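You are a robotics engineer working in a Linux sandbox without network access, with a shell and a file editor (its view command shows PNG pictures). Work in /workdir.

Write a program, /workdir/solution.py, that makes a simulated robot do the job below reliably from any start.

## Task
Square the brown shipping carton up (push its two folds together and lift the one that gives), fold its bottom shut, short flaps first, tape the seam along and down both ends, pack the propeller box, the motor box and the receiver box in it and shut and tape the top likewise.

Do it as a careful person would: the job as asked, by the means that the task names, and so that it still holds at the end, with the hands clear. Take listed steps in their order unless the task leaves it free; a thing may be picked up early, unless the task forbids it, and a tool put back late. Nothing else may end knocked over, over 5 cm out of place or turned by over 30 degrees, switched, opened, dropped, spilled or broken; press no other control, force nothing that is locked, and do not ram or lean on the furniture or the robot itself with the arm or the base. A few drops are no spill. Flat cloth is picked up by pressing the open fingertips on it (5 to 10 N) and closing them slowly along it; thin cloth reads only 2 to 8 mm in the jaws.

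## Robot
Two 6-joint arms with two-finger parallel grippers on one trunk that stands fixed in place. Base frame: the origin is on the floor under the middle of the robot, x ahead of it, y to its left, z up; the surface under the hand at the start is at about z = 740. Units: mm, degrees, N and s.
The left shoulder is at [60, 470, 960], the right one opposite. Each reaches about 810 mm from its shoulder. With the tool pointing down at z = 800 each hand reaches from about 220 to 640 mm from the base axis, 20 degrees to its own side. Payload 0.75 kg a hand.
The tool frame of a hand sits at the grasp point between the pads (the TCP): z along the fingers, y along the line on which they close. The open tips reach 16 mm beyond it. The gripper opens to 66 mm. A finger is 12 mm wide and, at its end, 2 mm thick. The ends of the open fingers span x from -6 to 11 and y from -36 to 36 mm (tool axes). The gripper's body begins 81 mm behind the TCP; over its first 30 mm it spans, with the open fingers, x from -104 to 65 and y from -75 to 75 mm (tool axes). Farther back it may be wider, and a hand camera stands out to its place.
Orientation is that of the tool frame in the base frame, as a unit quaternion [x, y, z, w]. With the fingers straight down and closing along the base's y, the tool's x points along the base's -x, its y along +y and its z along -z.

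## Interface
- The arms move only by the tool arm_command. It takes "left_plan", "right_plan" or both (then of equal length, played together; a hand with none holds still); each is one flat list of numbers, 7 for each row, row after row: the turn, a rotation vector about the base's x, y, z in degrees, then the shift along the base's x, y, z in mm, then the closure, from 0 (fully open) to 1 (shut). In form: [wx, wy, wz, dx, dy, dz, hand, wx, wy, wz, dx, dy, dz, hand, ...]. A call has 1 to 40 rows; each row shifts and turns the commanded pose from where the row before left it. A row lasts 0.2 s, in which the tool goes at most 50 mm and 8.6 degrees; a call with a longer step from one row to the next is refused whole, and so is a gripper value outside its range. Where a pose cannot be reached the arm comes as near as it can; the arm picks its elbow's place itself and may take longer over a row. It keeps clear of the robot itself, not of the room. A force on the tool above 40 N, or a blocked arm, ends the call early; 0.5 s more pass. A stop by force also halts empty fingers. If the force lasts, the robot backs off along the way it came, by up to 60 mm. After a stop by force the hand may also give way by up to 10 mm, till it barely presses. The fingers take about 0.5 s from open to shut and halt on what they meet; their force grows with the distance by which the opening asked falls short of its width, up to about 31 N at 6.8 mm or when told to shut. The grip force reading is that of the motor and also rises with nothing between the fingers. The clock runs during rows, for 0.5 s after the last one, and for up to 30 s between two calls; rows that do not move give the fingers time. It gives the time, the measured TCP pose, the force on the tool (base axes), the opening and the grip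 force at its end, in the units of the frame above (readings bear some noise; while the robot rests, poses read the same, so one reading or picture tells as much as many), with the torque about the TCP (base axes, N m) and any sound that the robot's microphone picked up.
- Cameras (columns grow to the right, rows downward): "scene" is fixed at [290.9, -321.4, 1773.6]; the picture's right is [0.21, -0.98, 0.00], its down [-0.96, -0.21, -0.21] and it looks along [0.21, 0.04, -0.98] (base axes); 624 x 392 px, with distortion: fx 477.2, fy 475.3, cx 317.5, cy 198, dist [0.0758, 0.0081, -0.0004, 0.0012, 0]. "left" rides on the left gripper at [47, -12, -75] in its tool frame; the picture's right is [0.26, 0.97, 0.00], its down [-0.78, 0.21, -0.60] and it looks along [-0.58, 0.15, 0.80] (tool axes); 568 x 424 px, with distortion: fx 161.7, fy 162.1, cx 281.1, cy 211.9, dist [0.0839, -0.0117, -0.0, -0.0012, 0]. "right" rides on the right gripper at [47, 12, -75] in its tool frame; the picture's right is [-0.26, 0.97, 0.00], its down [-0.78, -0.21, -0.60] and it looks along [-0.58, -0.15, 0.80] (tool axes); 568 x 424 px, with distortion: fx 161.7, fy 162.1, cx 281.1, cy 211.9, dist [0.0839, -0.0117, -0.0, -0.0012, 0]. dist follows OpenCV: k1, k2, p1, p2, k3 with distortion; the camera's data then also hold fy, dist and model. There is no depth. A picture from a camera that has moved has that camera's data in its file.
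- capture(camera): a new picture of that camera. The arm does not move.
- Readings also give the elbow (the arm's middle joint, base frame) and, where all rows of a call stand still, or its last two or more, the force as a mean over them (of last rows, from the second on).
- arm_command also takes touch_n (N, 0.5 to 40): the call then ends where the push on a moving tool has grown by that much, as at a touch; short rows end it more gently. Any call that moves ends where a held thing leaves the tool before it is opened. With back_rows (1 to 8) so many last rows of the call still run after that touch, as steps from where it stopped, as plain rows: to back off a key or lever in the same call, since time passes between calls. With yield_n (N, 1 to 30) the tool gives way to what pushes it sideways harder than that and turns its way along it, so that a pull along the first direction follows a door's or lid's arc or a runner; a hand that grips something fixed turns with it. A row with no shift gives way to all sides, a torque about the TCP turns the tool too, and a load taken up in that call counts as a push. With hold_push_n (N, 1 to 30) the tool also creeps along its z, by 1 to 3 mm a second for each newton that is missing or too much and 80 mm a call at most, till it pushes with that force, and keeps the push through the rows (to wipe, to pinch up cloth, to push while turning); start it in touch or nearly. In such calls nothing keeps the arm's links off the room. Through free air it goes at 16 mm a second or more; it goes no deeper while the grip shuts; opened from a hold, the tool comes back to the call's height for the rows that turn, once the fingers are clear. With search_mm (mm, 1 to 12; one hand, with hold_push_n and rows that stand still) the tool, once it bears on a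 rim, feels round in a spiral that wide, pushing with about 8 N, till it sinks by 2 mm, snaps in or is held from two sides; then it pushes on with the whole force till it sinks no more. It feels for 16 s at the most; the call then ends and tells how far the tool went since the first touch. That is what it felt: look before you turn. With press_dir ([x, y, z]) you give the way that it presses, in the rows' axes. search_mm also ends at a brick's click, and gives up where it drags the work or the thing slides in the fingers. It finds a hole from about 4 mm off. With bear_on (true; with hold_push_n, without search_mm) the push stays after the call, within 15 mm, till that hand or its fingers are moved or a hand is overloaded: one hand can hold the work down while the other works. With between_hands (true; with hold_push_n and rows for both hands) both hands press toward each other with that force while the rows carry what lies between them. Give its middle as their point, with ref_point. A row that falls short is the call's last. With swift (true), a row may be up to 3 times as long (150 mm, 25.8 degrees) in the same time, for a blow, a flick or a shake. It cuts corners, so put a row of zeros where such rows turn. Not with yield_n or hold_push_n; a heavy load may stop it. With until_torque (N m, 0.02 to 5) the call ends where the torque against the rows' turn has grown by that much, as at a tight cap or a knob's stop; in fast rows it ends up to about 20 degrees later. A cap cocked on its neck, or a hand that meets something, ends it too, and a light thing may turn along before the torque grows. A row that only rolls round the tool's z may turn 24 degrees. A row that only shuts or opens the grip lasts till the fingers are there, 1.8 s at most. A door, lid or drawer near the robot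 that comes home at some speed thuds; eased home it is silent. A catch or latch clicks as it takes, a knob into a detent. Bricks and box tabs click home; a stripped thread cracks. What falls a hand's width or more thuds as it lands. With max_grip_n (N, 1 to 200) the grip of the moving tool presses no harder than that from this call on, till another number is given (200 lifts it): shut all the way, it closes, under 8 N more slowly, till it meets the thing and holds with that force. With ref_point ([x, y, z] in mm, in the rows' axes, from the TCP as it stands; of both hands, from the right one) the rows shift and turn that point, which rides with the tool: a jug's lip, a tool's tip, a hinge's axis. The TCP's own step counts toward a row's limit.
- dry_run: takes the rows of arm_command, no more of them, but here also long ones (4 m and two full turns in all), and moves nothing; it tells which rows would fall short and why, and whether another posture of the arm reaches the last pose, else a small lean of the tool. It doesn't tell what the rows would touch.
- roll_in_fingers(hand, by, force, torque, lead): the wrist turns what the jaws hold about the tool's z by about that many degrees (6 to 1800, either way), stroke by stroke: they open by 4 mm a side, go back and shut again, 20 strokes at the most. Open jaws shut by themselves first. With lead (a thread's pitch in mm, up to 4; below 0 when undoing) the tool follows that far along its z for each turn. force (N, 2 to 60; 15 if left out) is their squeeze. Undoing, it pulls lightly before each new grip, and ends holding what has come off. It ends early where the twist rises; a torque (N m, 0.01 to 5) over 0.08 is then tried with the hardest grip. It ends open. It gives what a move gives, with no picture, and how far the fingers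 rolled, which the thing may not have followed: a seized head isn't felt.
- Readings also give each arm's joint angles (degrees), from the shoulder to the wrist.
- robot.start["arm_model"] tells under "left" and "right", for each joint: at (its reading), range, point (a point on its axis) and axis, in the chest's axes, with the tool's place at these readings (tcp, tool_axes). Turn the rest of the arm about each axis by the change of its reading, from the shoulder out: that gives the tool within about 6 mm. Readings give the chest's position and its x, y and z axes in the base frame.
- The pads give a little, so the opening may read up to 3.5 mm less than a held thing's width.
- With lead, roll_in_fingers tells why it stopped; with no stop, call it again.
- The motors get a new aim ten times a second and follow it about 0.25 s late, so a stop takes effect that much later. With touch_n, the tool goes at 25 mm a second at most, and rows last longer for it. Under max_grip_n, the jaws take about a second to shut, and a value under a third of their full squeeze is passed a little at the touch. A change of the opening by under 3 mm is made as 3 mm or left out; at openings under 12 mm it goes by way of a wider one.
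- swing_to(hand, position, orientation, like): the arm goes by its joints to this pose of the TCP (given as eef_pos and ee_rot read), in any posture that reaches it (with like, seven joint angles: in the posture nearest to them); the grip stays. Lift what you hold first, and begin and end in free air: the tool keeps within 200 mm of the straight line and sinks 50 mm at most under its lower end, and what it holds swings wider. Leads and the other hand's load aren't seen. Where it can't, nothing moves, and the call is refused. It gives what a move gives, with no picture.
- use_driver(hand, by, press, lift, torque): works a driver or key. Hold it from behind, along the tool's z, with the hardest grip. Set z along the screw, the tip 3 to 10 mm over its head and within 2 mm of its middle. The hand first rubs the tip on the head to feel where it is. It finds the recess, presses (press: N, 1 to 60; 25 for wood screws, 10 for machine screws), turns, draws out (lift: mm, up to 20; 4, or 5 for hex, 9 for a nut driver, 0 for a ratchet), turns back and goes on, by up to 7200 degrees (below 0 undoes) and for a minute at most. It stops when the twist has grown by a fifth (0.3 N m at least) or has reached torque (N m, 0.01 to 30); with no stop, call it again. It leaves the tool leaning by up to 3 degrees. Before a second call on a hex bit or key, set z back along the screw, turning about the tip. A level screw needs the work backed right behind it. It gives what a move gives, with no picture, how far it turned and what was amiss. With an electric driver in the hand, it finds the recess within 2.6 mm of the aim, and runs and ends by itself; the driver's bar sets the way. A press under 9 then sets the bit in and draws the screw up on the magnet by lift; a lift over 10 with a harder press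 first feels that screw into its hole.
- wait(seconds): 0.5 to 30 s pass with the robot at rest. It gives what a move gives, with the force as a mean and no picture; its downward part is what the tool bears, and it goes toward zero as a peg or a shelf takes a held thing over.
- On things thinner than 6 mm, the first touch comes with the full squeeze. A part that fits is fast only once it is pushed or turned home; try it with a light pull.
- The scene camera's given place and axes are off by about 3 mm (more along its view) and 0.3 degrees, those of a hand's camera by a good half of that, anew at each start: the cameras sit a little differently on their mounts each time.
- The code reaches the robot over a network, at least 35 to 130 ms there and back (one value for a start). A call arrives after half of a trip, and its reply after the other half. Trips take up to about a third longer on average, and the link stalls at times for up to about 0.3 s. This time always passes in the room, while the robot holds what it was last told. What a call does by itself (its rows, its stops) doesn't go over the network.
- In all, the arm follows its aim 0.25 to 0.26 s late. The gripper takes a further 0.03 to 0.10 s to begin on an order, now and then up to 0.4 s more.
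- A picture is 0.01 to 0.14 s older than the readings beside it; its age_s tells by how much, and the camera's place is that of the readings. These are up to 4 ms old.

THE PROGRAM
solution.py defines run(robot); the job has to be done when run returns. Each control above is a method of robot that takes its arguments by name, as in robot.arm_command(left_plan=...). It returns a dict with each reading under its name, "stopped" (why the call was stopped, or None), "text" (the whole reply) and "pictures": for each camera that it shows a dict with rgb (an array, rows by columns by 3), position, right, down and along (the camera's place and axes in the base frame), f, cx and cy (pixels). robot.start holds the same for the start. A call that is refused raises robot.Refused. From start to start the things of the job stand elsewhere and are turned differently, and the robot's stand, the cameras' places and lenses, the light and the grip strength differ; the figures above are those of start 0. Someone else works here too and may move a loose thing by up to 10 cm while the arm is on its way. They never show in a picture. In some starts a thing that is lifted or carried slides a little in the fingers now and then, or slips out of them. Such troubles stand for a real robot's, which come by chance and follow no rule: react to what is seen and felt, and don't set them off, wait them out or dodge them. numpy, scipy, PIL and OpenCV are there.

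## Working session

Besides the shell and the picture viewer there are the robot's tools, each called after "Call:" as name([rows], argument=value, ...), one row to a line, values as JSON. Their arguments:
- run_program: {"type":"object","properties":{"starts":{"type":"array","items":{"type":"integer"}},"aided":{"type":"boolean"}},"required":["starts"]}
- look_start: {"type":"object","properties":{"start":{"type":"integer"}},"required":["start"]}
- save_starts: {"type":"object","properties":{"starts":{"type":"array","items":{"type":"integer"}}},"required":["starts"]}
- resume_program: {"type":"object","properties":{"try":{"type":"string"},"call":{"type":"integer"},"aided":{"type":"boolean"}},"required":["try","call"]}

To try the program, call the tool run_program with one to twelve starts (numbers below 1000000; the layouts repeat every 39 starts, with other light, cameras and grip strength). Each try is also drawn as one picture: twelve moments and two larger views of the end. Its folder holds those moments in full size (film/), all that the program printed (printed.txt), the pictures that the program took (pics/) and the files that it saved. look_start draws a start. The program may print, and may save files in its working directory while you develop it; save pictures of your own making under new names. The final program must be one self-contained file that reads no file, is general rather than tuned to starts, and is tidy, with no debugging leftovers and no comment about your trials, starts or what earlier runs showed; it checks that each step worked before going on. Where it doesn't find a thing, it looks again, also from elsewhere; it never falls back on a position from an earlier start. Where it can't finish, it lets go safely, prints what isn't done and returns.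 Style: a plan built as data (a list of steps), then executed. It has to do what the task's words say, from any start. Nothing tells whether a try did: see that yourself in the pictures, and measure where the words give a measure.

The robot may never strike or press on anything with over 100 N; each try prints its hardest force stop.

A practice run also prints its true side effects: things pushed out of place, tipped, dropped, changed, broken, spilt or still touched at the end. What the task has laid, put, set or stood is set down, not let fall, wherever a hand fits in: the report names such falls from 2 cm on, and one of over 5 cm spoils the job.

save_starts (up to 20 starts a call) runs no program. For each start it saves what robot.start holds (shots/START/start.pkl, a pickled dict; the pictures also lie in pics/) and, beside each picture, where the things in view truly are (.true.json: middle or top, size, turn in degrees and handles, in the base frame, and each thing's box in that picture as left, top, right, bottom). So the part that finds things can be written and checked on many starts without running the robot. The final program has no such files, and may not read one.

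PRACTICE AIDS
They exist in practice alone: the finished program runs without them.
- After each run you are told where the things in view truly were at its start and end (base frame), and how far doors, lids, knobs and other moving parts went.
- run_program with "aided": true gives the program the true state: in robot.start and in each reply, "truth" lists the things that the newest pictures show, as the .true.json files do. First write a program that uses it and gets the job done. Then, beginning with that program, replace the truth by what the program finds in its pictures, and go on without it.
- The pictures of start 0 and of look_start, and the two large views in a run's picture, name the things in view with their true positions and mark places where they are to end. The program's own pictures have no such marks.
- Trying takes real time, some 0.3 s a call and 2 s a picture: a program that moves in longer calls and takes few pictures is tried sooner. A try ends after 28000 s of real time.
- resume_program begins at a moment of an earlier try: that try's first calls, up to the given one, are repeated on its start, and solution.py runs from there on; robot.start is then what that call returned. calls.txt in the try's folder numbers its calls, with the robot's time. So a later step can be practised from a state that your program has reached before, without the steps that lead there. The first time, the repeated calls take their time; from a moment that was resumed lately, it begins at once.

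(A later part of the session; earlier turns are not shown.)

```bash
cd /workdir && sed -n 950,1235p dev/job.py
```

```text
        self.body.move(right=(None, None, 1), hold=4)
        if not 17 < self.body["right"].width < 30:
            raise Trouble("the fingers missed the gun's handle")
        self.handled = True

    def fetch_handle(self, p, R):
        """Come down on the gun's handle from above and grip it, provided that the gun has stayed where it was."""
        place = self.gun
        self.travel(right=(p + 80 * Z, R, 0), within=5)
        if apart(place, self.see_gun("right")) > 25:
            raise Trouble("the tape gun has been moved")
        self.travel(right=(p + 80 * Z, R, 0), within=3)
        self.grasp_handle((p, R), 4)

    def move_gun(self, goal):
        """Take the next step toward having the gun lie at the goal."""
        if abs(self.tilt) == 90:
            self.tip_gun()
        elif self.tilt and apart(self.gun, HOIST_AT) < 60:
            self.swing_gun()
        else:
            self.drag_gun(HOIST_AT if self.tilt else goal)

    def tip_gun(self):
        """Tip the gun from its edge over onto its plate."""
        body, toward = self.body, heading(self.gun[2] + self.tilt)
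        p, R, grip = reaching("right", at(self.gun, TABLE + 92) + 30 * heading(self.gun[2]), width=0)
        self.travel(right=(p - 60 * toward + 80 * Z, R, grip))
        body.go(right=(p - 60 * toward,), speed=15, within=4)
        self.handled = True
        body.move(right=[(p + 15 * toward,), (p + 80 * Z, R, 0)], speed=7)

    def drag_gun(self, goal):
        """Lead the gun along the table by its handle, a quarter turn at most. Where that is out of reach, draw it nearer by its roll."""
        body, place, face, solids = self.body, self.gun, cs(self.tilt)[0], self.obstacles()[:-len(GUN)]
        goal = A([*goal[:2], place[2] + np.clip(wrap(goal[2] - place[2]), -90, 90)])
        way, free = roomiest([[handle_grip(step, face, -62, 0, 0, lean, jaws) for step in np.linspace(place, goal, 7)]
                              for lean in (0, 10, 20, 30, -15, -30) for jaws in (1, -1)], solids)
        print('    drag gun', place, goal, free)  #D
        if free < 0:
            spots = np.linspace(at(place, 0), at(HOIST_AT, 0), 5) + turn(Z * place[2]) @ (ROLL * [1, face, 0]) + (GUN_HEIGHT + FACE) * Z
            self.handled = True
            self.drag([[pressing(spot, yaw, lean) for spot in spots] for lean in range(0, 55, 10) for yaw in (0, -30, 30, -60, 60)], solids)
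            return
        self.fetch_handle(*way[0])
        body.move(right=way[1:], speed=8)
        body.move(right=(None, None, 0), hold=3)
        body.move(right=body.shift("right", 80 * Z), speed=15)

    def swing_gun(self):
        """Let the overturned gun hang from the tail of its handle, and lay it down the right way up."""
        way = [handle_grip(self.gun, -1, TAIL, *step) for step in HOIST]
        self.way_back = LAY_AT, [handle_grip(LAY_AT, 1, TAIL, *step) for step in LAY_DOWN]
        self.fetch_handle(*way[0])
        self.loads["right"], self.body["right"].weight = [HANGING], (NO_PUSH, 5 * Z)
        self.body.move(right=way[1:], speed=9)
        self.robot.tr()  #D
        self.return_gun()

    def take_gun(self):
        body, arm = self.body, self.body["right"]
        for _ in range(9):
            place, way = self.gun, easy_gun_way(self.gun)
            if way is None or self.tilt:
                self.move_gun(handy_gun_place(self.gun_home))
                self.see_gun(None)
                continue
            self.travel(right=(*way[0], 0), within=5)
            if apart(place, self.see_gun("right")) < 20 and easy_gun_way(self.gun):
                break
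        else:
            raise Trouble("the right hand finds no grip on the tape gun")
        way = easy_gun_way(self.gun)
        home = self.gun_home if easy_gun_way(self.gun_home) else self.gun
        self.way_back = home, easy_gun_way(home)[::-1]
        self.travel(right=(*way[0], 0), within=2.5)
        self.grasp_handle(way[1], 2.5)
        arm.weight, arm.point = (-GUN_TOOL.T @ GUN_GRIP, 6 * Z), GUN_TOOL.T @ (ROLLER - GUN_GRIP)
        self.loads["right"], self.slip = [placed(GUN, -GUN_TOOL.T @ GUN_GRIP, GUN_TOOL.T)], np.zeros(6)
        body.move(right=way[2:], speed=9)
        self.feel_gun()

    def feel_gun(self):
        """See how the gun sits in the fingers. Returns where its roller is."""
        arm, view = self.body["right"], self.eyes.look("right")

        def pose(slip):
            axes = arm.R @ (turn(slip[3:]) @ GUN_TOOL).T
            return arm.p - axes @ (GUN_GRIP + slip[:3]), axes

        slip, share = max((match_gun(view, pose, guess, A([8, 1.5, 6, 4, 10, 5.0]), (40, 25, 12, 6, 3, 2))
                           for guess in (self.slip, self.slip * [1, 1, 1, 0, 1, 0])), key=lambda fit: fit[1])
        if share > 0.15:
            self.slip = slip
        p, axes = pose(self.slip)
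        self.robot.gun(p, axes, slip, share)  #D
        return p + axes @ ROLLER

    def roller_at(self, along, up, pitch, forward_push=0, upward_push=0):
        travel = heading(self.carton[2])
        roller = self.top + along * travel + up * Z + self.drift * np.cross(Z, travel)
        pose = gun_pose(roller, travel, pitch, GUN_GRIP + self.slip[:3], turn(self.slip[3:]) @ GUN_TOOL)
        return *pose, None, forward_push * travel + upward_push * Z

    def roll(self, way):
        """Lead the roller along a way, keeping it on the seam. Returns how far above the top it ends."""
        for step in way:
            self.body.move(right=self.roller_at(*step), speed=8)
            roller = self.feel_gun() - self.top
            self.drift -= 0.6 * roller @ heading(self.carton[2] + 90)
        return roller[2]

    def tape(self):
        """Up the far end, along the seam and down the near end in one stroke, while the left hand holds the carton."""
        body, along, across, self.drift = self.body, heading(self.carton[2]), heading(self.carton[2] + 90), 0
        p, R, *_ = self.roller_at(-160, -43, 88)
        self.travel(right=(p + 130 * across + 40 * Z, R))
        body.go(right=(p,), speed=20, within=3)
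        self.feel_gun()
        body.go(right=self.roller_at(-146, -43, 88), speed=8)
        self.roll(START_WALL)
        aside = -66 * across - 30 * along
        body.move(left=[body.shift("left", *step) for step in (
            (0, None, NO_PUSH), (18 * Z,), (18 * Z + aside,), (aside,), (aside, None, -14 * Z))], speed=14)
        if self.roll(SEAM + CORNER) > -3:
            self.roll(WIDE_CORNER)
        self.roll(END_WALL)
        for step in CUT:
            self.roll([step])
            if body.heard[-1:] == ["snap"]:
                break
        self.stroked = True
        p, R, *_ = self.roller_at(160, 50, 50)
        body.move(right=[self.roller_at(160, -30, 55), (p, R), (p + 130 * across + 20 * Z,)], speed=14)
        body.move(left=[body.shift("left", 0, None, NO_PUSH), body.shift("left", 60 * Z + aside / 2)], speed=20)

    def return_gun(self):
        body, (place, way) = self.body, self.way_back
        self.travel(right=way[0])
        body.move(right=way[1:-1], speed=9)
        self.unload("right")
        self.gun, self.tilt = place, 0
        body.move(right=(None, None, 0.2), hold=3)
        body.move(right=way[-1], speed=15)
        self.see_gun("right")

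    def tidy_up(self):
        for _ in range(8):
            if self.tidy():
                break
            self.move_gun(self.gun_home)

    def tidy(self):
        """Whether the gun lies as it was found. This leaves the hands clear."""
        off = self.see_gun(None) - self.gun_home
        return not self.tilt and norm(off[:2]) < 25 and abs(wrap(off[2])) < 16

    def sealed(self):
        """Whether the long flaps stay shut under tape; without it they spring half open."""
        if min(self.see_carton()[[4, 6]]) > 78 and self.stroked and self.tape_shows():
            return True
        self.carton[[4, 6]] = self.carton[[4, 6]].clip(max=53)
        return False

    def tape_shows(self):
        """Whether the tape shows along the seam and down both ends."""
        top, along, across = self.rim_middle() + BOARD * Z, heading(self.carton[2]), heading(self.carton[2] + 90)
        shares = [taped(self.eyes.look(), top - 110 * along, along, across, 220)]
        for hand, side in SIDE.items():
            edge = top + side * (LONG / 2 + BOARD) * along
            seen = []
            for pose in wall_lookouts(hand, self.eyes.mounts[hand], edge - 25 * Z, side * along, self.obstacles())[:9:4]:
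                if min(shares) > 0.7 and max(seen, default=0) <= 0.7:
                    self.travel(**{hand: (*pose, 0)}, within=99)
                    seen.append(taped(self.eyes.look(hand), edge - 14 * Z, -Z, across, 20))
            shares.append(max(seen, default=1))
            self.withdraw(hand)
        print('    sealed', shares, self.robot.truth.get('red tape gun'))  #D
        return min(shares) > 0.7

    # ------------------------------------------------------------ turning over

    def turn_over(self):
        """Lift the carton between both hands, roll it over and set it down on its bottom."""
        body, place = self.body, self.carton[:3]
        station, end = self.station("turning"), self.station("packing")
        self.approach(**wall_grips(place, 856, 0, gap=40))
        body.go(**wall_grips(place, 856, 0, gap=6), speed=12)
        body.move(**together([wall_grips(place, 856, 0), wall_grips(place, 856, 0, 10)]), speed=3, hold=1)
        if body.lag(*HANDS) > 14 + 99 * self.robot.fake:
            raise Trouble("the carton is not between the hands")
        body.move(**together([wall_grips(place, 885, 0, 10), wall_grips(station, 930, 0, 10)]), speed=14)
        body.move(**together([wall_grips(station, 930, roll, 10) for roll in range(15, 181, 15)]), speed=16)
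        self.robot.tr()  #D
        self.upright, self.carton = True, A([*end, 180 - self.carton[3], 0, 0, 0, 0])
        body.move(**together([wall_grips(end, 840, 180, 10), wall_grips(end, 813, 180, 10)]), speed=10)
        body.move(**together([wall_grips(end, 813, 180), wall_grips(end, 822, 180, gap=40)]), speed=10)

    def turned(self):
        return self.square() and self.upright

    def spread_flaps(self):
        """Bend the long top flaps outward, to make way for the hand."""
        body, yaw, stages = self.body, self.carton[2], []
        for bend, reach, lean in ((-20, 68, 28), (-4, 68, 26), (13, 68, 24), (30, 66, 20), (45, 64, 16), (62, 62, 14)):
            k, s = cs(bend)
            stages.append({})
            for hand, side in SIDE.items():
                outward = -side * heading(yaw + 90)
                normal, R = s * Z - k * outward, leaning(-outward, lean, np.cross(outward, Z))
                tip = self.rim_middle() + BOARD * Z + SHORT / 2 * outward + reach * (k * Z + s * outward)
                push = -np.clip(bend / 30, 0, 1) * 330 / reach * normal
                stages[-1][hand] = tip + 6 * abs(R[:, 0] @ normal) * normal - R @ [3.5, 0, TIP], R, 0, push
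        self.approach(**{hand: (p + 45 * Z, R, 0) for hand, (p, R, *_) in stages[0].items()})
        body.go(**stages[0], speed=15)
        body.move(**together(stages[1:]), speed=9, hold=3)
        body.move(**{hand: [(*stages[3][hand][:3], NO_PUSH), stages[1][hand], (stages[1][hand][0] + 45 * Z,)] for hand in HANDS}, speed=14)
        self.carton[[4, 6]] = -31

    def flaps_spread(self):
        return max(self.see_carton()[[4, 6]]) < -18


# ---------------------------------------------------------------- the plan

# A stage is a list of steps and a check, each given as a method of Job with its arguments.
# A stage without a check is made of steps that raise Trouble where they fail.
Stage = namedtuple("Stage", "title steps check")
SEAL = [(Job.slide, "seam"), (Job.fold_long,), (Job.take_gun,), (Job.tape,), (Job.return_gun,)]
PACK = {name: Stage(f"pack the {name}", [(Job.slide, "packing"), (Job.pack, name)], (Job.packed, name)) for name in BOXES}
PLAN = [
    Stage("calibrate the arms", [(Job.calibrate,)], None),
    Stage("find the things", [(Job.survey,)], None),
    Stage("make room", [(Job.make_room,)], (Job.roomy,)),
    Stage("set the boxes aside", [(Job.clear_table,)], (Job.table_clear,)),
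    Stage("open the flat carton", [(Job.place_blank,), (Job.catch_flap,), (Job.pull_open,)], (Job.stands,)),
    Stage("square the carton up", [(Job.square_up,)], (Job.square,)),
    Stage("fold the bottom's short flaps", [(Job.slide, "short flaps"), (Job.square_up,), (Job.fold_short,)], (Job.short_flaps_down,)),
    Stage("shut and tape the bottom", SEAL, (Job.sealed,)),
    Stage("turn the carton over", [(Job.turn_over,)], (Job.turned,)),
    Stage("spread the top's long flaps", [(Job.spread_flaps,)], (Job.flaps_spread,)),
    PACK["propeller box"],
    PACK["motor box"],
    Stage("push the two boxes together", [(Job.close_up,)], None),
    PACK["receiver box"],
    Stage("fold the top's short flaps", [(Job.slide, "short flaps"), (Job.fold_short,)], (Job.short_flaps_down,)),
    Stage("shut and tape the top", SEAL, (Job.sealed,)),
    Stage("put the tape gun back and clear the hands", [(Job.tidy_up,)], (Job.tidy,)),
]
TRIES = 4


def perform(job, stage):
    """Do a stage till its check holds, TRIES times at most."""
    def call(method, *arguments):
        print('==', method.__name__, *arguments)  #D
        return method(job, *arguments)

    troubled = False
    for _ in range(TRIES):
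        try:
            if troubled:
                job.recover()
                if stage.check and call(*stage.check):
                    return True
            troubled = False
            for step in stage.steps:
                call(*step)
            if not stage.check or call(*stage.check):
                return True
            print(f"{stage.title}: it did not work")
        except (Trouble, job.robot.Refused) as trouble:
            print(f"{stage.title}: {trouble}")
            troubled = True
    return False


def run(robot):
    job = Job(robot)
    for index, stage in enumerate(PLAN):
        if not perform(job, stage):
            with suppress(Trouble, robot.Refused):
                job.recover()
            print("Not done:", "; ".join(left.title for left in PLAN[index:]))
            return
        print("Done:", stage.title)
```

```bash
cd /workdir && for s in 214 217 224 225 226 227 228 229 230 231 232 233; do echo "== $s"; grep -n "BOX" runs/119_start$s/log.txt | tail -12 | cut -c1-150; done
```

```text
== 214
444:    BOX rece -1.5 -22 1 5
476:    BOX prop 28.8 -2 1 7
477:    BOX moto -21.2 -14 1 5
478:    BOX rece -0.3 -22 1 5
508:    BOX prop 28.7 -2 1 7
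509:    BOX moto -21.0 -14 1 5
510:    BOX rece -0.9 -21 1 5
513:    BOX prop 28.7 -2 1 7
514:    BOX moto -21.0 -14 1 5
515:    BOX rece -0.9 -21 1 5
521:    BOX moto -21.0 -14 1 5
522:    BOX rece -0.9 -21 1 5
== 217
505:    BOX prop 20.7 -1 -1 5
506:    BOX moto -29.6 -10 0 7
507:    BOX rece -3.5 -18 0 6
510:    BOX prop 21.0 -2 -1 5
511:    BOX moto -29.3 -11 0 7
512:    BOX rece -3.5 -18 0 6
516:    BOX prop 21.0 -2 -1 5
517:    BOX moto -29.3 -11 0 7
518:    BOX rece -3.5 -18 0 6
521:    BOX prop 22.0 -1 -1 5
522:    BOX moto -28.4 -10 0 7
523:    BOX rece -3.5 -18 0 6
== 224
441:    BOX rece 1.1 -23 1 5
468:    BOX prop 27.6 -2 1 7
469:    BOX moto -22.3 -17 0 6
470:    BOX rece 2.0 -24 0 5
473:    BOX prop 27.6 -2 1 7
474:    BOX moto -22.3 -17 0 6
475:    BOX rece 2.0 -24 0 5
479:    BOX prop 27.3 -1 1 6
480:    BOX moto -22.6 -16 0 6
481:    BOX rece 1.7 -23 0 5
486:    BOX moto -22.3 -17 0 6
487:    BOX rece 2.0 -24 0 5
== 225
555:    BOX rece -1.6 -33 -2 174
558:    BOX prop 26.6 2 1 6
559:    BOX moto -24.7 -12 0 6
560:    BOX rece -1.9 -32 -2 174
564:    BOX prop 26.6 2 2 6
565:    BOX moto -25.7 -12 0 6
566:    BOX rece -1.6 -33 -2 174
569:    BOX prop 26.6 2 2 6
570:    BOX moto -25.7 -12 0 6
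571:    BOX rece -1.6 -33 -2 174
574:    BOX prop 26.6 2 2 6
575:    BOX rece -1.6 -33 -2 174
== 226
353:    BOX moto -40.4 -12 0 0
367:    BOX prop 22.9 -0 0 6
368:    BOX moto -31.4 -13 0 8
390:    BOX prop 22.9 -0 0 6
391:    BOX moto -31.4 -13 0 8
392:    BOX rece -3.6 -22 0 7
421:    BOX prop 21.1 -1 0 6
422:    BOX moto -33.3 -14 0 0
423:    BOX rece -6.0 -23 1 12
451:    BOX prop 26.8 6 -3 6
452:    BOX moto -26.0 -20 -4 7
453:    BOX rece 1.0 -17 -1 7
== 227
481:    BOX moto -27.0 -12 1 7
482:    BOX rece -2.4 -24 0 6
485:    BOX prop 25.4 1 0 6
486:    BOX moto -27.0 -12 1 7
487:    BOX rece -2.4 -24 0 6
491:    BOX prop 25.4 1 0 6
492:    BOX moto -27.0 -12 1 7
493:    BOX rece -2.4 -24 0 6
496:    BOX prop 25.4 1 0 6
497:    BOX rece -2.4 -24 0 6
500:    BOX prop 25.1 2 0 6
501:    BOX rece -2.7 -23 0 6
== 228
463:    BOX moto -27.0 -15 1 6
464:    BOX rece -3.2 -24 0 6
467:    BOX prop 25.9 -3 1 6
468:    BOX moto -27.3 -14 1 6
469:    BOX rece -3.5 -23 0 6
473:    BOX prop 25.9 -3 1 6
474:    BOX moto -27.3 -14 1 6
475:    BOX rece -3.5 -23 0 6
478:    BOX moto -27.0 -15 1 6
479:    BOX rece -3.2 -24 0 6
482:    BOX moto -27.0 -15 1 6
483:    BOX rece -3.2 -24 0 6
== 229
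455:    BOX moto -22.2 -15 0 6
456:    BOX rece -1.9 -20 -1 6
485:    BOX prop 27.9 -0 1 7
486:    BOX moto -22.9 -15 0 6
487:    BOX rece -1.4 -20 0 6
490:    BOX prop 27.9 -0 1 6
491:    BOX moto -21.6 -16 0 6
492:    BOX rece -1.4 -20 0 6
496:    BOX moto -22.9 -15 0 6
497:    BOX rece -1.4 -20 0 6
500:    BOX rece -1.4 -20 0 6
503:    BOX rece -1.4 -20 0 6
== 230
480:    BOX prop 23.9 -2 1 6
481:    BOX moto -27.9 -20 0 7
482:    BOX rece -0.4 -20 1 6
486:    BOX prop 23.6 -1 1 6
487:    BOX moto -28.2 -19 0 7
488:    BOX rece -1.7 -20 1 6
491:    BOX prop 23.6 -1 1 6
492:    BOX moto -28.2 -19 0 7
493:    BOX rece -1.7 -20 1 6
496:    BOX prop 23.6 -1 1 6
497:    BOX moto -28.2 -19 0 7
498:    BOX rece -1.7 -20 1 6
== 231
519:    BOX prop 24.4 -2 0 6
520:    BOX moto -26.4 -18 1 6
521:    BOX rece -1.5 -23 1 6
525:    BOX prop 24.4 -2 0 6
526:    BOX moto -26.4 -18 1 6
527:    BOX rece -1.5 -23 1 6
530:    BOX prop 24.4 -2 0 6
531:    BOX moto -26.4 -18 1 6
532:    BOX rece -1.5 -23 0 6
535:    BOX prop 24.7 -3 0 6
536:    BOX moto -26.4 -18 1 6
537:    BOX rece -1.2 -24 0 6
== 232
494:    BOX rece -2.7 -19 2 6
497:    BOX prop 27.9 3 2 7
498:    BOX moto -22.5 -13 1 6
499:    BOX rece -2.4 -20 2 6
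503:    BOX prop 27.9 3 2 6
504:    BOX moto -22.8 -12 1 6
505:    BOX rece -2.4 -20 2 6
508:    BOX prop 27.9 3 2 6
509:    BOX moto -22.8 -12 1 6
510:    BOX rece -2.4 -20 2 6
513:    BOX prop 27.9 3 2 6
514:    BOX rece -2.4 -20 2 6
== 233
438:    BOX moto -41.4 -11 -1 0
452:    BOX prop 21.9 -0 1 6
453:    BOX moto -32.4 -13 -1 8
473:    BOX prop 21.9 -0 1 6
474:    BOX moto -33.4 -13 -1 7
475:    BOX rece -4.6 -23 0 7
507:    BOX prop 22.4 -0 1 6
508:    BOX moto -33.8 -12 -1 0
509:    BOX rece -5.7 -23 0 12
535:    BOX prop 26.4 6 -2 6
536:    BOX moto -26.5 -20 -5 7
537:    BOX rece 1.4 -19 -1 7
```

```bash
cd /workdir && sed -n 325,470p runs/119_start226/log.txt | cut -c1-190
```

```text
    truth [379.0, 86.0, 792.0] -1.0 90 BBF=90 fBF=90 LBF=90 RBF=90 BTF=-32 fTF=-32 BW=92 LW=88
    BOX prop 20.9 -0 0 6
== packed propeller box
[281 503s]  L p[240 443 1056] e[0 3 6] r[0 -1 0] F[4 0 3] w55
   carton [ 381.8    1.8 -181.    92.2  -29.2   -2.6  -32.9    1.3] 0.97
    inside 1.07 0.98
#### 11 pack the motor box
== slide packing
== pack motor box
[284 510s]  L p[271 288 838] e[-1 -3 -4] r[0 0 0] F[-5 4 3] w66
      cand [288.6 291.    0.3] 0.97 0.82 0.96
      cand [288.6 291.    0.3] 0.97 0.82 0.96
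   box motor box [288.6 291.    0.3] [[289.0, 291.0, 760.0], -180.0]
[286 511s]  L p[267 292 801] e[-2 1 -1] r[0 0 0] F[1 0 4] w66
[287 512s]  L p[269 289 803] e[0 -2 1] r[0 0 0] F[-3 2 0] w66
[288 514s]  L p[267 291 770] e[-1 0 -2] r[0 0 0] F[2 0 4] w66
[289 515s]  L p[268 292 771] e[0 1 -1] r[0 0 0] F[0 0 -3] w46
[290 516s]  L p[269 292 841] e[0 1 -1] r[0 0 0] F[0 0 -7] w46
[291 520s]  L p[370 -6 972] e[-4 2 -5] r[1 0 0] F[-8 12 -3] w46
[292 521s]  L p[374 -8 976] e[0 0 -1] r[0 0 0] F[-8 13 -6] w46
    glimpse [ 0.   0.5  0.1 -0.2] 0.89 0.66
[294 524s]  L p[420 -8 836] e[0 -1 -1] r[0 0 0] F[-8 12 1] w46
[295 527s]  L p[421 -8 778] e[1 0 -1] r[0 0 0] F[2 -2 5] w46
[296 528s]  L p[421 -6 775] e[1 1 -4] r[0 0 0] F[2 -3 2] w58
[297 530s]  L p[422 -7 843] e[2 1 -6] r[0 0 0] F[3 -2 -5] w58
[298 532s]  L p[376 -9 972] e[2 -1 -5] r[1 0 0] F[2 -2 -4] w58
    truth [378.0, 86.0, 792.0] -1.0 90 BBF=90 fBF=90 LBF=90 RBF=90 BTF=-32 fTF=-32 BW=92 LW=88 RW=88
    BOX prop 22.9 -0 0 6
    BOX moto -40.4 -12 0 0
== packed motor box
[300 536s]  L p[239 442 1054] e[-1 2 4] r[0 -1 0] F[3 0 3] w58
   carton [ 380.9    1.9 -181.    92.2  -29.2   -2.1  -32.9    0.4] 0.96
    inside 1.0 1.0
#### 12 push the two boxes together
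== close_up
[303 541s]  L p[413 0 953] e[-5 -3 -6] r[0 0 0] F[-6 10 -1] w44
[304 542s]  L p[418 3 959] e[1 0 1] r[0 0 0] F[-4 9 -4] w44
    glimpse [-0.  -0.  -0.   0.1] 0.98 0.7
[306 544s]  L p[462 4 824] e[0 0 0] r[0 0 0] F[-8 10 2] w44
[307 548s]  L p[445 6 794] e[8 3 0] r[0 -1 0] F[10 -13 -1] w44
[308 551s]  L p[417 5 950] e[-1 2 -9] r[1 0 0] F[2 -2 -4] w44
    truth [378.0, 86.0, 792.0] -1.0 90 BBF=90 fBF=90 LBF=90 RBF=90 BTF=-32 fTF=-32 BW=92 LW=88 RW=88
    BOX prop 22.9 -0 0 6
    BOX moto -31.4 -13 0 8
#### 13 pack the receiver box
== slide packing
== pack receiver box
[310 554s]  L p[585 290 830] e[3 2 -2] r[0 0 0] F[1 -1 4] w66
      cand [549.2 290.4  -0. ] 1.0 0.75 0.92
      cand [549.2 290.4  -0. ] 1.0 0.75 0.92
   box receiver box [549.2 290.4  -0. ] [[551.0, 287.0, 755.0], 180.0]
[312 556s]  L p[581 292 791] e[1 2 -1] r[0 0 0] F[2 0 3] w66
[313 556s]  L p[580 291 790] e[0 1 -2] r[0 0 0] F[2 -1 -3] w66
[314 557s]  L p[580 289 791] e[0 -1 -1] r[0 0 0] F[-2 1 -4] w66
[315 558s]  L p[581 291 763] e[0 0 1] r[0 0 0] F[2 -1 3] w66
[316 560s]  L p[580 290 762] e[0 0 0] r[0 0 0] F[-7 3 4] w53
[317 562s]  L p[579 290 826] e[-1 0 -6] r[0 1 0] F[2 -1 -6] w53
[318 566s]  L p[368 -10 967] e[-3 -1 0] r[0 0 0] F[-8 12 -4] w53
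    glimpse [-0.1  0.1 -0.  -0. ] 0.92 0.63
[320 568s]  L p[382 -9 834] e[-2 0 0] r[0 0 0] F[1 -2 2] w53
[321 570s]  L p[386 -9 810] e[2 1 3] r[0 0 0] F[0 0 6] w53
[322 572s]  L p[385 -9 810] e[1 0 3] r[0 0 0] F[4 -4 -1] w65
[323 574s]  L p[385 -6 870] e[1 3 -7] r[1 0 0] F[0 -2 -6] w65
[324 575s]  L p[372 -7 963] e[1 3 -4] r[1 0 0] F[0 -2 -5] w65
    truth [378.0, 86.0, 792.0] -1.0 90 BBF=90 fBF=90 LBF=90 RBF=90 BTF=-32 fTF=-32 BW=92 LW=88
    BOX prop 22.9 -0 0 6
    BOX moto -31.4 -13 0 8
    BOX rece -3.6 -22 0 7
== packed receiver box
[326 579s]  L p[239 441 1053] e[-1 1 3] r[0 -1 0] F[3 -1 2] w65
   carton [ 380.8    1.8 -181.    92.2  -29.2   -2.   -32.9    1. ] 0.96
    inside 0.0 1.0
#### 14 fold the top's short flaps
== slide short flaps
    slide ('right', 1, 0, 15, 0) 14.130987302677749
[329 583s]  R p[384 -148 931] e[2 -2 -4] r[0 0 0] F[-6 -5 2] w66
    glimpse [ 0.   0.  -0.  -0.1] 0.93 0.99
[331 584s]  R p[383 -125 900] e[1 -1 -2] r[0 0 0] F[-5 -5 2] w66
[332 585s]  R p[384 -123 900] e[1 1 -1] r[0 0 0] F[8 7 0] w2
[333 588s]  R p[453 -53 902] e[4 -3 1] r[1 0 -1] F[-10 -8 2] w2
[334 590s]  R p[450 -49 899] e[1 1 -2] r[0 0 1] F[5 3 2] w46
[335 591s]  R p[467 -66 925] e[1 -2 -10] r[0 1 0] F[0 1 -5] w46
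[336 595s]  R p[238 -437 1052] e[-2 3 2] r[1 -1 1] F[5 1 3] w46
   carton [ 358.1   26.7 -132.2   92.   -29.4   -2.1  -33.6    0.8] 0.97
== fold_short
[338 598s]  L p[464 139 948] e[0 0 -5] r[0 0 0] F[-12 7 -4] w65
[339 602s]  R p[258 -86 950] e[-3 -1 -6] r[-1 1 0] F[-3 -7 -1] w66
    glimpse [-0.3  0.3 -0.1  0.2] 0.95 0.79
[341 603s]  L p[464 139 914] e[0 0 -2] r[0 0 0] F[1 0 4] w65 R p[262 -84 919] e[1 0 0] r[0 0 0] F[1 1 4] w66
[342 604s]  L p[453 129 913] e[-1 1 -6] r[0 1 0] F[15 -8 -1] w65 R p[271 -74 922] e[0 -1 -1] r[0 0 0] F[-5 -8 -1] w66
[343 605s]  L p[446 120 912] e[4 7 -8] r[0 0 1] F[14 -6 -2] w65 R p[281 -60 919] e[-3 0 -3] r[-1 0 1] F[-8 -12 -2] w66
[344 606s]  L p[436 109 906] e[7 9 -8] r[1 1 2] F[16 -5 2] w65 R p[292 -47 912] e[-4 -1 -5] r[-1 0 1] F[-8 -11 1] w66
[345 607s]  L p[424 97 895] e[6 8 -8] r[0 1 2] F[8 -1 6] w65 R p[302 -35 901] e[-4 -1 -5] r[-1 0 1] F[-9 -10 2] w66
[346 609s]  L p[416 86 878] e[6 8 -4] r[0 1 2] F[4 2 5] w65 R p[312 -25 881] e[-4 0 -4] r[-1 0 1] F[-7 -10 4] w66
[347 616s]  L p[412 79 818] e[-13 -17 13] r[-2 0 1] F[-8 -4 23] w66 R p[300 -43 802] e[0 -1 -3] r[0 1 0] F[-1 -2 3] w66
    truth [300.0, 87.0, 792.0] 45.0 90 BBF=90 fBF=90 LBF=90 RBF=90 BTF=-32 fTF=-32 LTF=165 RTF=127 BW=92 LW=88 RW=88
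    BOX prop 21.1 -1 0 6
    BOX moto -33.3 -14 0 0
    BOX rece -6.0 -23 1 12
[349 619s]  L p[408 78 932] e[1 1 -5] r[0 1 0] F[1 -2 -5] w65 R p[319 -23 935] e[1 -1 -5] r[0 0 0] F[2 1 -6] w66
== short_flaps_down
[350 623s]  L p[239 441 1052] e[-1 1 2] r[0 -1 0] F[3 -1 3] w65
[351 627s]  R p[238 -439 1052] e[-2 1 2] r[1 -1 0] F[5 2 4] w66
   carton [ 368.2   37.2 -135.3   92.1  -29.5   90.   -33.1   78.9] 0.95
#### 15 shut and tape the top
== slide seam
    slide ('right', 1, 0, 10, 0) 8.189876394759182
[353 630s]  R p[475 -67 927] e[1 -1 -7] r[0 0 0] F[-14 -8 -1] w66
    glimpse [ 0.2 -0.1 -0.   0.1] 0.89 0.99
[355 632s]  R p[461 -49 905] e[2 1 4] r[0 0 0] F[1 0 4] w66
[356 633s]  R p[460 -50 903] e[1 0 2] r[0 0 0] F[4 3 2] w66
[357 634s]  R p[459 -49 902] e[0 1 1] r[0 0 0] F[10 6 2] w2
[358 638s]  R p[328 -218 901] e[-2 1 0] r[0 0 0] F[7 4 0] w2
[359 639s]  R p[328 -219 901] e[-2 1 0] r[0 0 0] F[4 5 -3] w46
[360 640s]  R p[321 -241 933] e[-2 -1 -2] r[0 0 -1] F[5 4 -2] w46
[361 643s]  R p[237 -438 1051] e[-3 2 1] r[0 0 0] F[1 0 -4] w46
   carton [ 367.5  -98.  -199.8   92.4  -28.5   90.   -33.6   78.9] 0.91
== fold_long
[363 648s]  L p[358 53 838] e[-3 -2 -3] r[0 1 0] F[-6 6 3] w65
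[364 653s]  R p[268 -269 864] e[3 -1 0] r[0 0 0] F[2 0 4] w66
    glimpse [-0.   0.3 -0.   0. ] 0.88 1.0
[366 655s]  L p[348 23 839] e[-1 0 -2] r[0 0 0] F[-6 6 2] w65 R p[276 -246 863] e[2 -1 -1] r[0 0 -1] F[-5 -2 3] w66
[367 656s]  R p[275 -244 864] e[1 0 0] r[0 0 0] F[0 0 -5] w66
[368 657s]  L p[348 18 839] e[1 1 -2] r[0 0 0] F[-3 4 1] w65 R p[276 -237 875] e[0 0 0] r[0 0 0] F[1 -1 -8] w66
[369 659s]  L p[363 27 840] e[16 10 -1] r[1 0 3] F[2 12 0] w65 R p[305 -176 889] e[4 -7 0] r[-1 0 0] F[-11 -20 12] w65
    truth [409.0, -3.0, 792.0] -18.0 90 BBF=90 fBF=90 LBF=90 RBF=90 BTF=19 fTF=-26 LTF=97 RTF=76 BW=88 LW=92
    BOX prop 26.8 6 -3 6
    BOX moto -26.0 -20 -4 7
    BOX rece 1.0 -17 -1 7
[371 661s] stopped in row 4 (right hand): the force on the tool passed  L p[377 39 838] e[0 0 0] r[0 0 0] F[-4 7 0] w65 R p[314 -167 887] e[0 0 0] r[0 0 0] F[6 4 -2] w66
shut and tape the top: stopped in row 4 (right hand): the force on the tool passed its limit at 40 N (the readings are from after the stop); the commanded pose is now the measured one
[372 662s]  L p[380 37 841] e[3 -2 3] r[0 0 0] F[2 3 -3] w65
[373 664s]  L p[385 50 913] e[3 -5 6] r[-1 0 1] F[2 0 -7] w65
[374 665s]  R p[315 -171 889] e[1 -3 2] r[0 0 0] F[5 5 -4] w66
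[375 668s]  R p[313 -182 962] e[3 -2 4] r[0 0 0] F[0 0 -6] w66
[376 672s]  L p[237 431 1067] e[-3 -9 17] r[1 -2 0] F[3 -1 2] w65
[377 675s]  R p[240 -440 1058] e[0 0 8] r[1 0 0] F[3 2 1] w66
== sealed
   carton [ 392.3  -73.6 -194.9   88.1  -22.6   90.   -33.6   78.9] 0.71
== slide seam
    slide ('right', 1, 0, 0, 0) 20.46649491433776
[379 678s]  R p[351 -217 937] e[0 0 2] r[0 -1 0] F[0 0 3] w66
    glimpse [ 0.5  1.6  0.7 -0.8] 0.76 0.99
[381 679s]  R p[354 -196 900] e[-3 -1 -1] r[0 0 0] F[-2 -2 3] w66
[382 680s]  R p[353 -197 898] e[-4 -2 -3] r[0 0 0] F[-7 -3 -1] w66
[383 681s]  R p[354 -196 899] e[-3 -1 -2] r[0 0 0] F[-7 -3 0] w66
```

```bash
cd /workdir && for s in 214 217 224 225 226 227 228 229 230 231 232 233; do echo "== $s"; awk '/== pack propeller/{f=1} f&&/^==/{sec=$0} f&&/BOX/{print sec " :: " $0} /== fold_long/&&f{exit}' runs/119_start$s/log.txt | sed 's/  */ /g' | awk -F' :: ' '{if($1!=p){printf "\n  %s:", $1; p=$1}; printf " [%s]", substr($2,6)}'; echo; done
```

```text
== 214

  == pack propeller box: [rop 23.9 -1 0 6]
  == pack motor box: [rop 25.3 -2 2 7] [oto -33.2 -14 1 8]
  == close_up: [rop 28.3 -2 1 4] [oto -20.2 -15 1 5]
  == pack receiver box: [rop 28.3 -2 1 6] [oto -21.2 -15 1 5] [ece -1.5 -22 1 5]
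  == fold_short: [rop 28.8 -2 1 7] [oto -21.2 -14 1 5] [ece -0.3 -22 1 5]
== 217

  == pack propeller box: [rop 20.4 -1 0 6]
  == pack motor box: [rop 21.4 -1 0 6] [oto -40.7 -10 1 0]
  == close_up: [rop 21.4 -1 0 6] [oto -29.7 -11 1 7]
  == pack receiver box: [rop 21.4 -1 0 6] [oto -29.7 -11 1 7] [ece -3.7 -19 1 7]
  == fold_short: [rop 21.8 -2 -1 6] [oto -28.2 -10 0 7] [ece -3.2 -19 0 7]
== 224

  == pack propeller box: [rop 22.9 -0 2 6]
  == pack motor box: [rop 24.9 -1 2 7] [oto -37.5 -15 1 0]
  == close_up: [rop 25.9 -1 2 7] [oto -24.5 -16 0 6]
  == pack receiver box: [rop 25.9 -1 2 7] [oto -24.5 -16 1 6] [ece 0.4 -23 1 5]
  == fold_short: [rop 26.7 -2 2 7] [oto -23.5 -17 1 6] [ece 1.1 -23 1 5]
== 225

  == pack propeller box: [rop 23.5 2 2 6]
  == pack motor box: [rop 25.5 2 2 7] [oto -38.1 -11 0 0]
  == close_up: [rop 25.5 2 2 7] [oto -26.1 -12 0 6]
  == pack receiver box: [rop 25.5 2 2 7] [oto -26.1 -12 0 6] [ece -2.9 -33 -2 174]
  == fold_short: [rop 26.4 2 2 6] [oto -25.7 -13 0 6] [ece -1.7 -33 -2 174]
== 226

  == pack propeller box: [rop 20.9 -0 0 6]
  == pack motor box: [rop 22.9 -0 0 6] [oto -40.4 -12 0 0]
  == close_up: [rop 22.9 -0 0 6] [oto -31.4 -13 0 8]
  == pack receiver box: [rop 22.9 -0 0 6] [oto -31.4 -13 0 8] [ece -3.6 -22 0 7]
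  == fold_short: [rop 21.1 -1 0 6] [oto -33.3 -14 0 0] [ece -6.0 -23 1 12]
== 227

  == pack propeller box: [rop 22.6 3 0 6]
  == pack motor box: [rop 25.5 2 0 6] [oto -38.1 -11 0 0]
  == close_up: [rop 25.5 2 0 6] [oto -27.1 -13 1 7]
  == pack receiver box: [rop 25.5 2 0 6] [ece -2.5 -23 1 6]
  == fold_short: [rop 24.9 2 0 6] [oto -27.7 -12 1 7] [ece -2.7 -22 1 6]
== 228

  == pack propeller box: [rop 22.4 -2 0 6]
  == pack motor box: [rop 26.3 -3 1 7] [oto -39.2 -13 1 0]
  == close_up: [rop 26.3 -3 1 7] [oto -27.2 -14 1 7]
  == pack receiver box: [rop 26.3 -3 1 7] [oto -27.2 -14 1 7] [ece -2.6 -24 1 6]
== 229

  == pack propeller box: [rop 21.9 1 0 6]
  == pack motor box: [rop 27.9 -0 2 7] [oto -32.5 -15 0 8]
  == close_up: [rop 27.9 -0 2 7] [oto -22.5 -16 0 6]
  == pack receiver box: [rop 27.9 -0 1 7] [ece -1.6 -21 -1 6]
  == fold_short: [rop 28.3 0 1 7] [oto -22.2 -15 0 6] [ece -1.9 -20 -1 6]
== 230

  == pack propeller box: [rop 22.4 -1 0 6]
  == pack motor box: [rop 23.9 -1 1 6] [oto -38.5 -18 1 0]
  == close_up: [rop 22.9 -1 1 6] [oto -28.6 -19 0 7]
  == pack receiver box: [rop 22.9 -1 1 6] [oto -28.6 -19 0 7] [ece -1.6 -20 2 6]
  == fold_short: [rop 24.6 -1 1 6] [oto -27.1 -19 0 7] [ece -0.2 -20 1 6]
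== 231

  == pack propeller box: [rop 23.8 -3 0 6]
  == pack motor box: [rop 23.8 -3 0 6] [oto -38.2 -18 0 0]
  == close_up: [rop 23.8 -3 0 6] [oto -27.2 -18 0 7]
  == pack receiver box: [rop 23.8 -3 0 6] [oto -27.2 -18 1 7] [ece -1.5 -25 1 6]
  == fold_short: [rop 24.0 -3 0 6] [oto -26.8 -17 1 7] [ece -1.7 -24 1 6]
== 232

  == pack propeller box: [rop 22.0 4 1 6]
  == pack motor box: [rop 27.0 4 3 7] [oto -37.4 -11 0 0]
  == close_up: [rop 28.0 4 3 6] [oto -23.4 -12 0 6]
  == pack receiver box: [rop 28.0 4 3 7] [oto -22.4 -12 1 6] [ece -2.6 -20 2 6]
  == fold_short: [rop 28.6 2 2 7] [oto -22.1 -12 1 6] [ece -2.2 -20 2 6]
== 233

  == pack propeller box: [rop 19.9 -0 1 6]
  == pack motor box: [rop 21.9 -0 1 6] [oto -41.4 -11 -1 0]
  == close_up: [rop 21.9 -0 1 6] [oto -32.4 -13 -1 8]
  == pack receiver box: [rop 21.9 -0 1 6] [oto -33.4 -13 -1 7] [ece -4.6 -23 0 7]
  == fold_short: [rop 22.4 -0 1 6] [oto -33.8 -12 -1 0] [ece -5.7 -23 0 12]
```

```bash
cd /workdir && grep -n "BOX" -B12 -A6 dev/rig.py | sed -n 1,60p; grep -n "PACKING = " -A4 dev/job_116.py dev/job_109.py | cut -c1-220; for s in 214 217 224 225 226 227 228 229 230 231 232 233; do echo "== $s"; awk '/== packed motor/{f=1} f&&/   carton/{print} /== close_up/{g=1} g&&/^\[/{l[n++]=$0} g&&/truth/{print l[n-3]; print l[n-2]; print $0} g&&/BOX moto/{print; exit}' runs/119_start$s/log.txt | sed 's/BBF.*fTF=-3[0-9]//' | cut -c1-150; done
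```

```text
30-        c=s.truth.get('c',{}); sh=lambda k:''.join(w[0] for w in k.split()).upper().replace('F','f',1) if k.startswith('front') else ''.join(w[0] for w in k.split()).upper()
31-        an={k[2:]:t['now'] for k,t in s.truth.items() if 'now' in t}
32-        print('    truth',*[c[k] for k in ('centre','yaw','tilt') if k in c],' '.join(f'{sh(k)}={v:.0f}' for k,v in sorted(an.items(),key=lambda kv:kv[0].split()[1:]+[kv[0]]) if abs(v)>1.5))
33-        g=s.truth.get('red tape gun'); job=getattr(Count,'job',None)
34-        if g and job and g['centre'][2]>790:
35-            import mo,job as J; a=job.body['right']; c,G=mo.guntruth(g,a.R@J.GUN_TOOL.T); ro=c+G@J.ROLLER; loc=''
36-            if hasattr(job,'top'): t=heading(job.carton[2]); loc=A([t,np.cross(Z,t),Z])@(ro-job.top)
37-            print('    roller',ro.round(),loc,'psi %.0f'%math.degrees(math.atan2(-G[2,0],G[2,1])),'cant %.0f'%math.degrees(G[2,2]),'tcp',(G.T@(a.p-c)).round(),'slip',rotvec(G.T@a.R@J.GUN_TOOL.T).round())
38-        if job and job.upright and 'centre' in c:
39-            u=-heading(c['yaw']); v=np.cross(Z,u); mid=A(c['centre'])+86.75*v-3.4*u; u=turn(2.3*Z)@u; v=np.cross(Z,u)
40-            for k in ('propeller box','motor box','receiver box'):
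41-                b=s.truth.get(k)
42:                if b and norm((b['centre']-mid)[:2])<90: print('    BOX',k[:4],'%.1f %.0f'%((b['centre']-mid)@u,(b['centre']-mid)@v),round(wrap(b['yaw']-c['yaw']-92.3,180)),b.get('tilt'))
43-        for k in s.truth:
44-            if not k.startswith('c') and k not in ('red tape gun','leaflet','motor box','propeller box','receiver box'): print('    ',s.truth[k])
45-        return s.truth
46-    def gun(s,p,axes,slip,share):
47-        import mo,job as J; job=Count.job; t=heading(job.carton[2]); B=A([t,np.cross(Z,t),Z]); top=getattr(job,'top',Z); out='      ro %s slip %s %.2f'%((B@(p+axes@J.ROLLER-top)).round(),slip.round(),share)
48-        g=s.truth.pop('red tape gun',None); c=s.truth.get('c')
--
63-        p,R=forward(h,s.q[h]); P=s.HP[h][w]; return p+P@R.T,P[:,2]<-12
64-    def leafgap(s,P):
65-        import eye; j=Count.job; L=getattr(s,'leaf',None)
66-        if L is None: return 999
67-        for h in HANDS:
68-            if j.loads[h]: P=np.vstack([P,eye.skin(eye.placed(j.loads[h][0],*forward(h,s.q[h])),20)])
69-        n=-unit(L[0,3]); u=unit(L[0,1]); w=(P-L[0,0])@u; d=(P-L[0,0])@n; d=d[(w>-5)&(w<435)&(P[:,2]<1015)]
70-        return d.min() if len(d) else 999
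71-    def fat(s):
72-        names=[f.name for f in traceback.extract_stack()]; return s.boxw() if {'pick','park','pack','set_down'}&set(names) else 23. if {'take_gun','tape','return_gun'}&set(names) else 0
73-    def boxw(s):
74-        import eye; f=sys._getframe()
75:        while 'name' not in f.f_locals or f.f_locals['name'] not in eye.BOXES: f=f.f_back
76:        return eye.BOXES[f.f_locals['name']].size[1]-2.
77-    def reply(s):
78-        r={'stopped':None,'text':'','time_s':s.t,'pictures':s.start['pictures']}
79-        for h in HANDS:
80-            p,R=forward(h,s.q[h]); j=s.q[h]*([-1,1,1,-1,1,-1] if h=='left' else 1)
81-            r.update({h+'_eef_pos':p,h+'_ee_rot':Rotation.from_matrix(R).as_quat(),h+'_width':max(s.w[h],3. if not s.fat() else s.fat()),h+'_wrist_force':[0,0,0],h+'_joint angles':np.insert(j,2,0)})
82-        return r
dev/job_116.py:244:PACKING = {"propeller box": ((25, 46), [(12, 0, 205), (27, 3, 60), (27, 3, 7)]),
dev/job_116.py-245-           "motor box": ((15, 20), [(8, -10, 205), (-35, -10, 65), (-35, -10, 7)]),
dev/job_116.py-246-           "receiver box": ((14, 31), [(10, -20, 205), (-3, -20, 72), (-3, -20, 45)])}
dev/job_116.py-247-CLOSE_UP = [(-30, 0, 210), (-72, 0, 75), (-72, 0, 46), (-48, 0, 46), (-58, 0, 52), (-30, 0, 210)]  # the way of the fingers' sides
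dev/job_116.py-248-PLAIN_GRIPS = [(10, 0), (0, 0), (20, 0), (30, 0), (30, -20), (40, -24)]
--
dev/job_109.py:243:PACKING = {"receiver box": ((14, 31), [(-10, -20, 205), (-25, -24, 50), (-25, -24, 7)]),
dev/job_109.py-244-           "propeller box": ((25, 46), [(12, 0, 205), (33, 3, 60), (33, 7, 12), (24.5, 7, 8)]),
dev/job_109.py-245-           "motor box": ((15, 20), [(4, -10, 205), (4, -10, 65), (4, -10, 41)])}
dev/job_109.py-246-PLAIN_GRIPS = [(10, 0), (0, 0), (20, 0), (30, 0), (30, -20), (40, -24)]
dev/job_109.py-247-
== 214
   carton [ 382.4    2.5 -179.4   92.2  -28.9   -1.4  -29.6    0.5] 0.97
[343 625s]  L p[462 8 821] e[-1 1 -3] r[0 1 0] F[-5 7 1] w44
[344 628s]  L p[441 9 789] e[3 4 -5] r[0 0 0] F[11 -14 -4] w44
    truth [378.0, 85.0, 792.0] 0.0 90  BW=92 LW=88 RW=88
    BOX moto -20.2 -15 1 5
== 217
   carton [ 386.5    0.9 -181.6   92.   -29.5   -1.4  -29.7    0.8] 0.96
[330 597s]  L p[465 1 821] e[-2 0 -3] r[0 0 0] F[2 -2 -5] w44
[331 600s]  L p[446 1 797] e[4 0 2] r[0 -1 0] F[10 -15 -3] w44
    truth [390.0, 79.0, 792.0] -2.0 90 BBF=90 fBF=90 LBF=90 RBF=90 BTF=-29 fTF=-29 BW=92 LW=88 RW=88
    BOX moto -29.7 -11 1 7
== 224
   carton [ 379.5    2.1 -181.    92.5  -32.7    1.   -29.3    0.5] 0.91
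[318 598s]  L p[460 4 824] e[0 0 0] r[0 0 0] F[-7 12 1] w44
[319 601s]  L p[438 6 793] e[3 2 -1] r[0 0 0] F[9 -14 -2] w44
    truth [374.0, 86.0, 792.0] -1.0 90  BW=92 LW=88 RW=88
    BOX moto -24.5 -16 0 6
== 225
   carton [ 376.6    1.8 -179.8   92.   -28.1   -1.5  -29.2    1.3] 0.98
[346 641s]  L p[458 6 823] e[1 1 -1] r[0 0 0] F[-8 11 2] w44
[347 645s]  L p[438 10 794] e[6 6 -1] r[0 0 0] F[10 -13 0] w44
    truth [373.0, 87.0, 792.0] 0.0 90  BW=92 LW=88 RW=88
    BOX moto -26.1 -12 0 6
== 226
   carton [ 380.9    1.9 -181.    92.2  -29.2   -2.1  -32.9    0.4] 0.96
[306 544s]  L p[462 4 824] e[0 0 0] r[0 0 0] F[-8 10 2] w44
[307 548s]  L p[445 6 794] e[8 3 0] r[0 -1 0] F[10 -13 -1] w44
    truth [378.0, 86.0, 792.0] -1.0 90  BW=92 LW=88 RW=88
    BOX moto -31.4 -13 0 8
== 227
   carton [ 382.2    1.8 -180.1   92.4  -27.3   -0.1  -33.     1.5] 0.86
[331 572s]  L p[462 7 819] e[-1 2 -5] r[1 0 0] F[-1 2 -4] w44
[332 576s]  L p[443 6 793] e[5 2 -2] r[0 0 1] F[10 -14 -4] w44
    truth [381.0, 87.0, 792.0] 0.0 90  BW=92 LW=88 RW=88
    BOX moto -27.1 -13 1 7
== 228
   carton [ 381.6    2.3 -180.4   92.2  -28.2   -0.2  -31.5   -0.3] 0.98
[314 554s]  L p[463 5 821] e[1 1 -2] r[0 0 0] F[7 -12 -4] w44
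[315 558s]  L p[443 9 794] e[6 5 0] r[0 0 1] F[8 -12 -1] w44
    truth [378.0, 87.0, 792.0] 0.0 90  BW=92 LW=88 RW=88
    BOX moto -27.2 -14 1 7
== 229
   carton [ 382.7    3.7 -181.1   92.2  -26.9   -0.8  -32.5    0.9] 0.98
[333 580s]  L p[463 6 822] e[-1 1 -2] r[0 0 0] F[-5 11 2] w44
[334 583s]  L p[441 9 789] e[3 5 -5] r[0 0 0] F[10 -14 -4] w44
    truth [375.0, 85.0, 792.0] -1.0 90  BW=92 LW=88 RW=88
    BOX moto -22.5 -16 0 6
== 230
   carton [ 379.1    3.9 -180.5   92.4  -32.3   -1.6  -30.6    1.1] 0.95
[321 572s]  L p[459 6 822] e[-1 0 -1] r[0 0 0] F[-2 4 -3] w44
[322 576s]  L p[440 10 794] e[5 4 -1] r[0 0 0] F[8 -13 -1] w44
    truth [374.0, 87.0, 792.0] -1.0 90  BW=92 LW=88 RW=88
    BOX moto -28.6 -19 0 7
== 231
   carton [ 403.7    4.6 -179.1   91.9  -39.2   -2.6  -30.5    1.1] 0.91
[356 658s]  L p[484 9 824] e[0 1 1] r[0 0 0] F[-8 14 1] w44
[357 661s]  L p[464 13 794] e[5 5 -1] r[0 0 0] F[9 -13 -2] w44
    truth [389.0, 93.0, 792.0] 1.0 90  BW=92 LW=88 RW=88
    BOX moto -27.2 -18 0 7
== 232
   carton [ 379.3    1.4 -180.8   92.1  -29.4   -1.9  -30.8   -0.1] 1.0
[335 609s]  L p[460 3 822] e[0 0 -1] r[0 0 0] F[0 -1 2] w44
[336 613s]  L p[439 6 791] e[4 3 -4] r[0 0 0] F[10 -14 -4] w44
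    truth [376.0, 90.0, 792.0] -1.0 90  BW=92 LW=88 RW=88
    BOX moto -23.4 -12 0 6
== 233
   carton [ 381.8    0.5 -180.5   91.7  -30.3   10.2  -31.4    1.3] 0.98
[367 661s]  L p[462 3 822] e[0 1 -1] r[0 0 0] F[-7 12 3] w44
[368 665s]  L p[444 5 797] e[7 4 2] r[0 -1 0] F[8 -12 0] w44
    truth [375.0, 86.0, 792.0] -1.0 90  BW=92 LW=88 RW=88
    BOX moto -32.4 -13 -1 8
```

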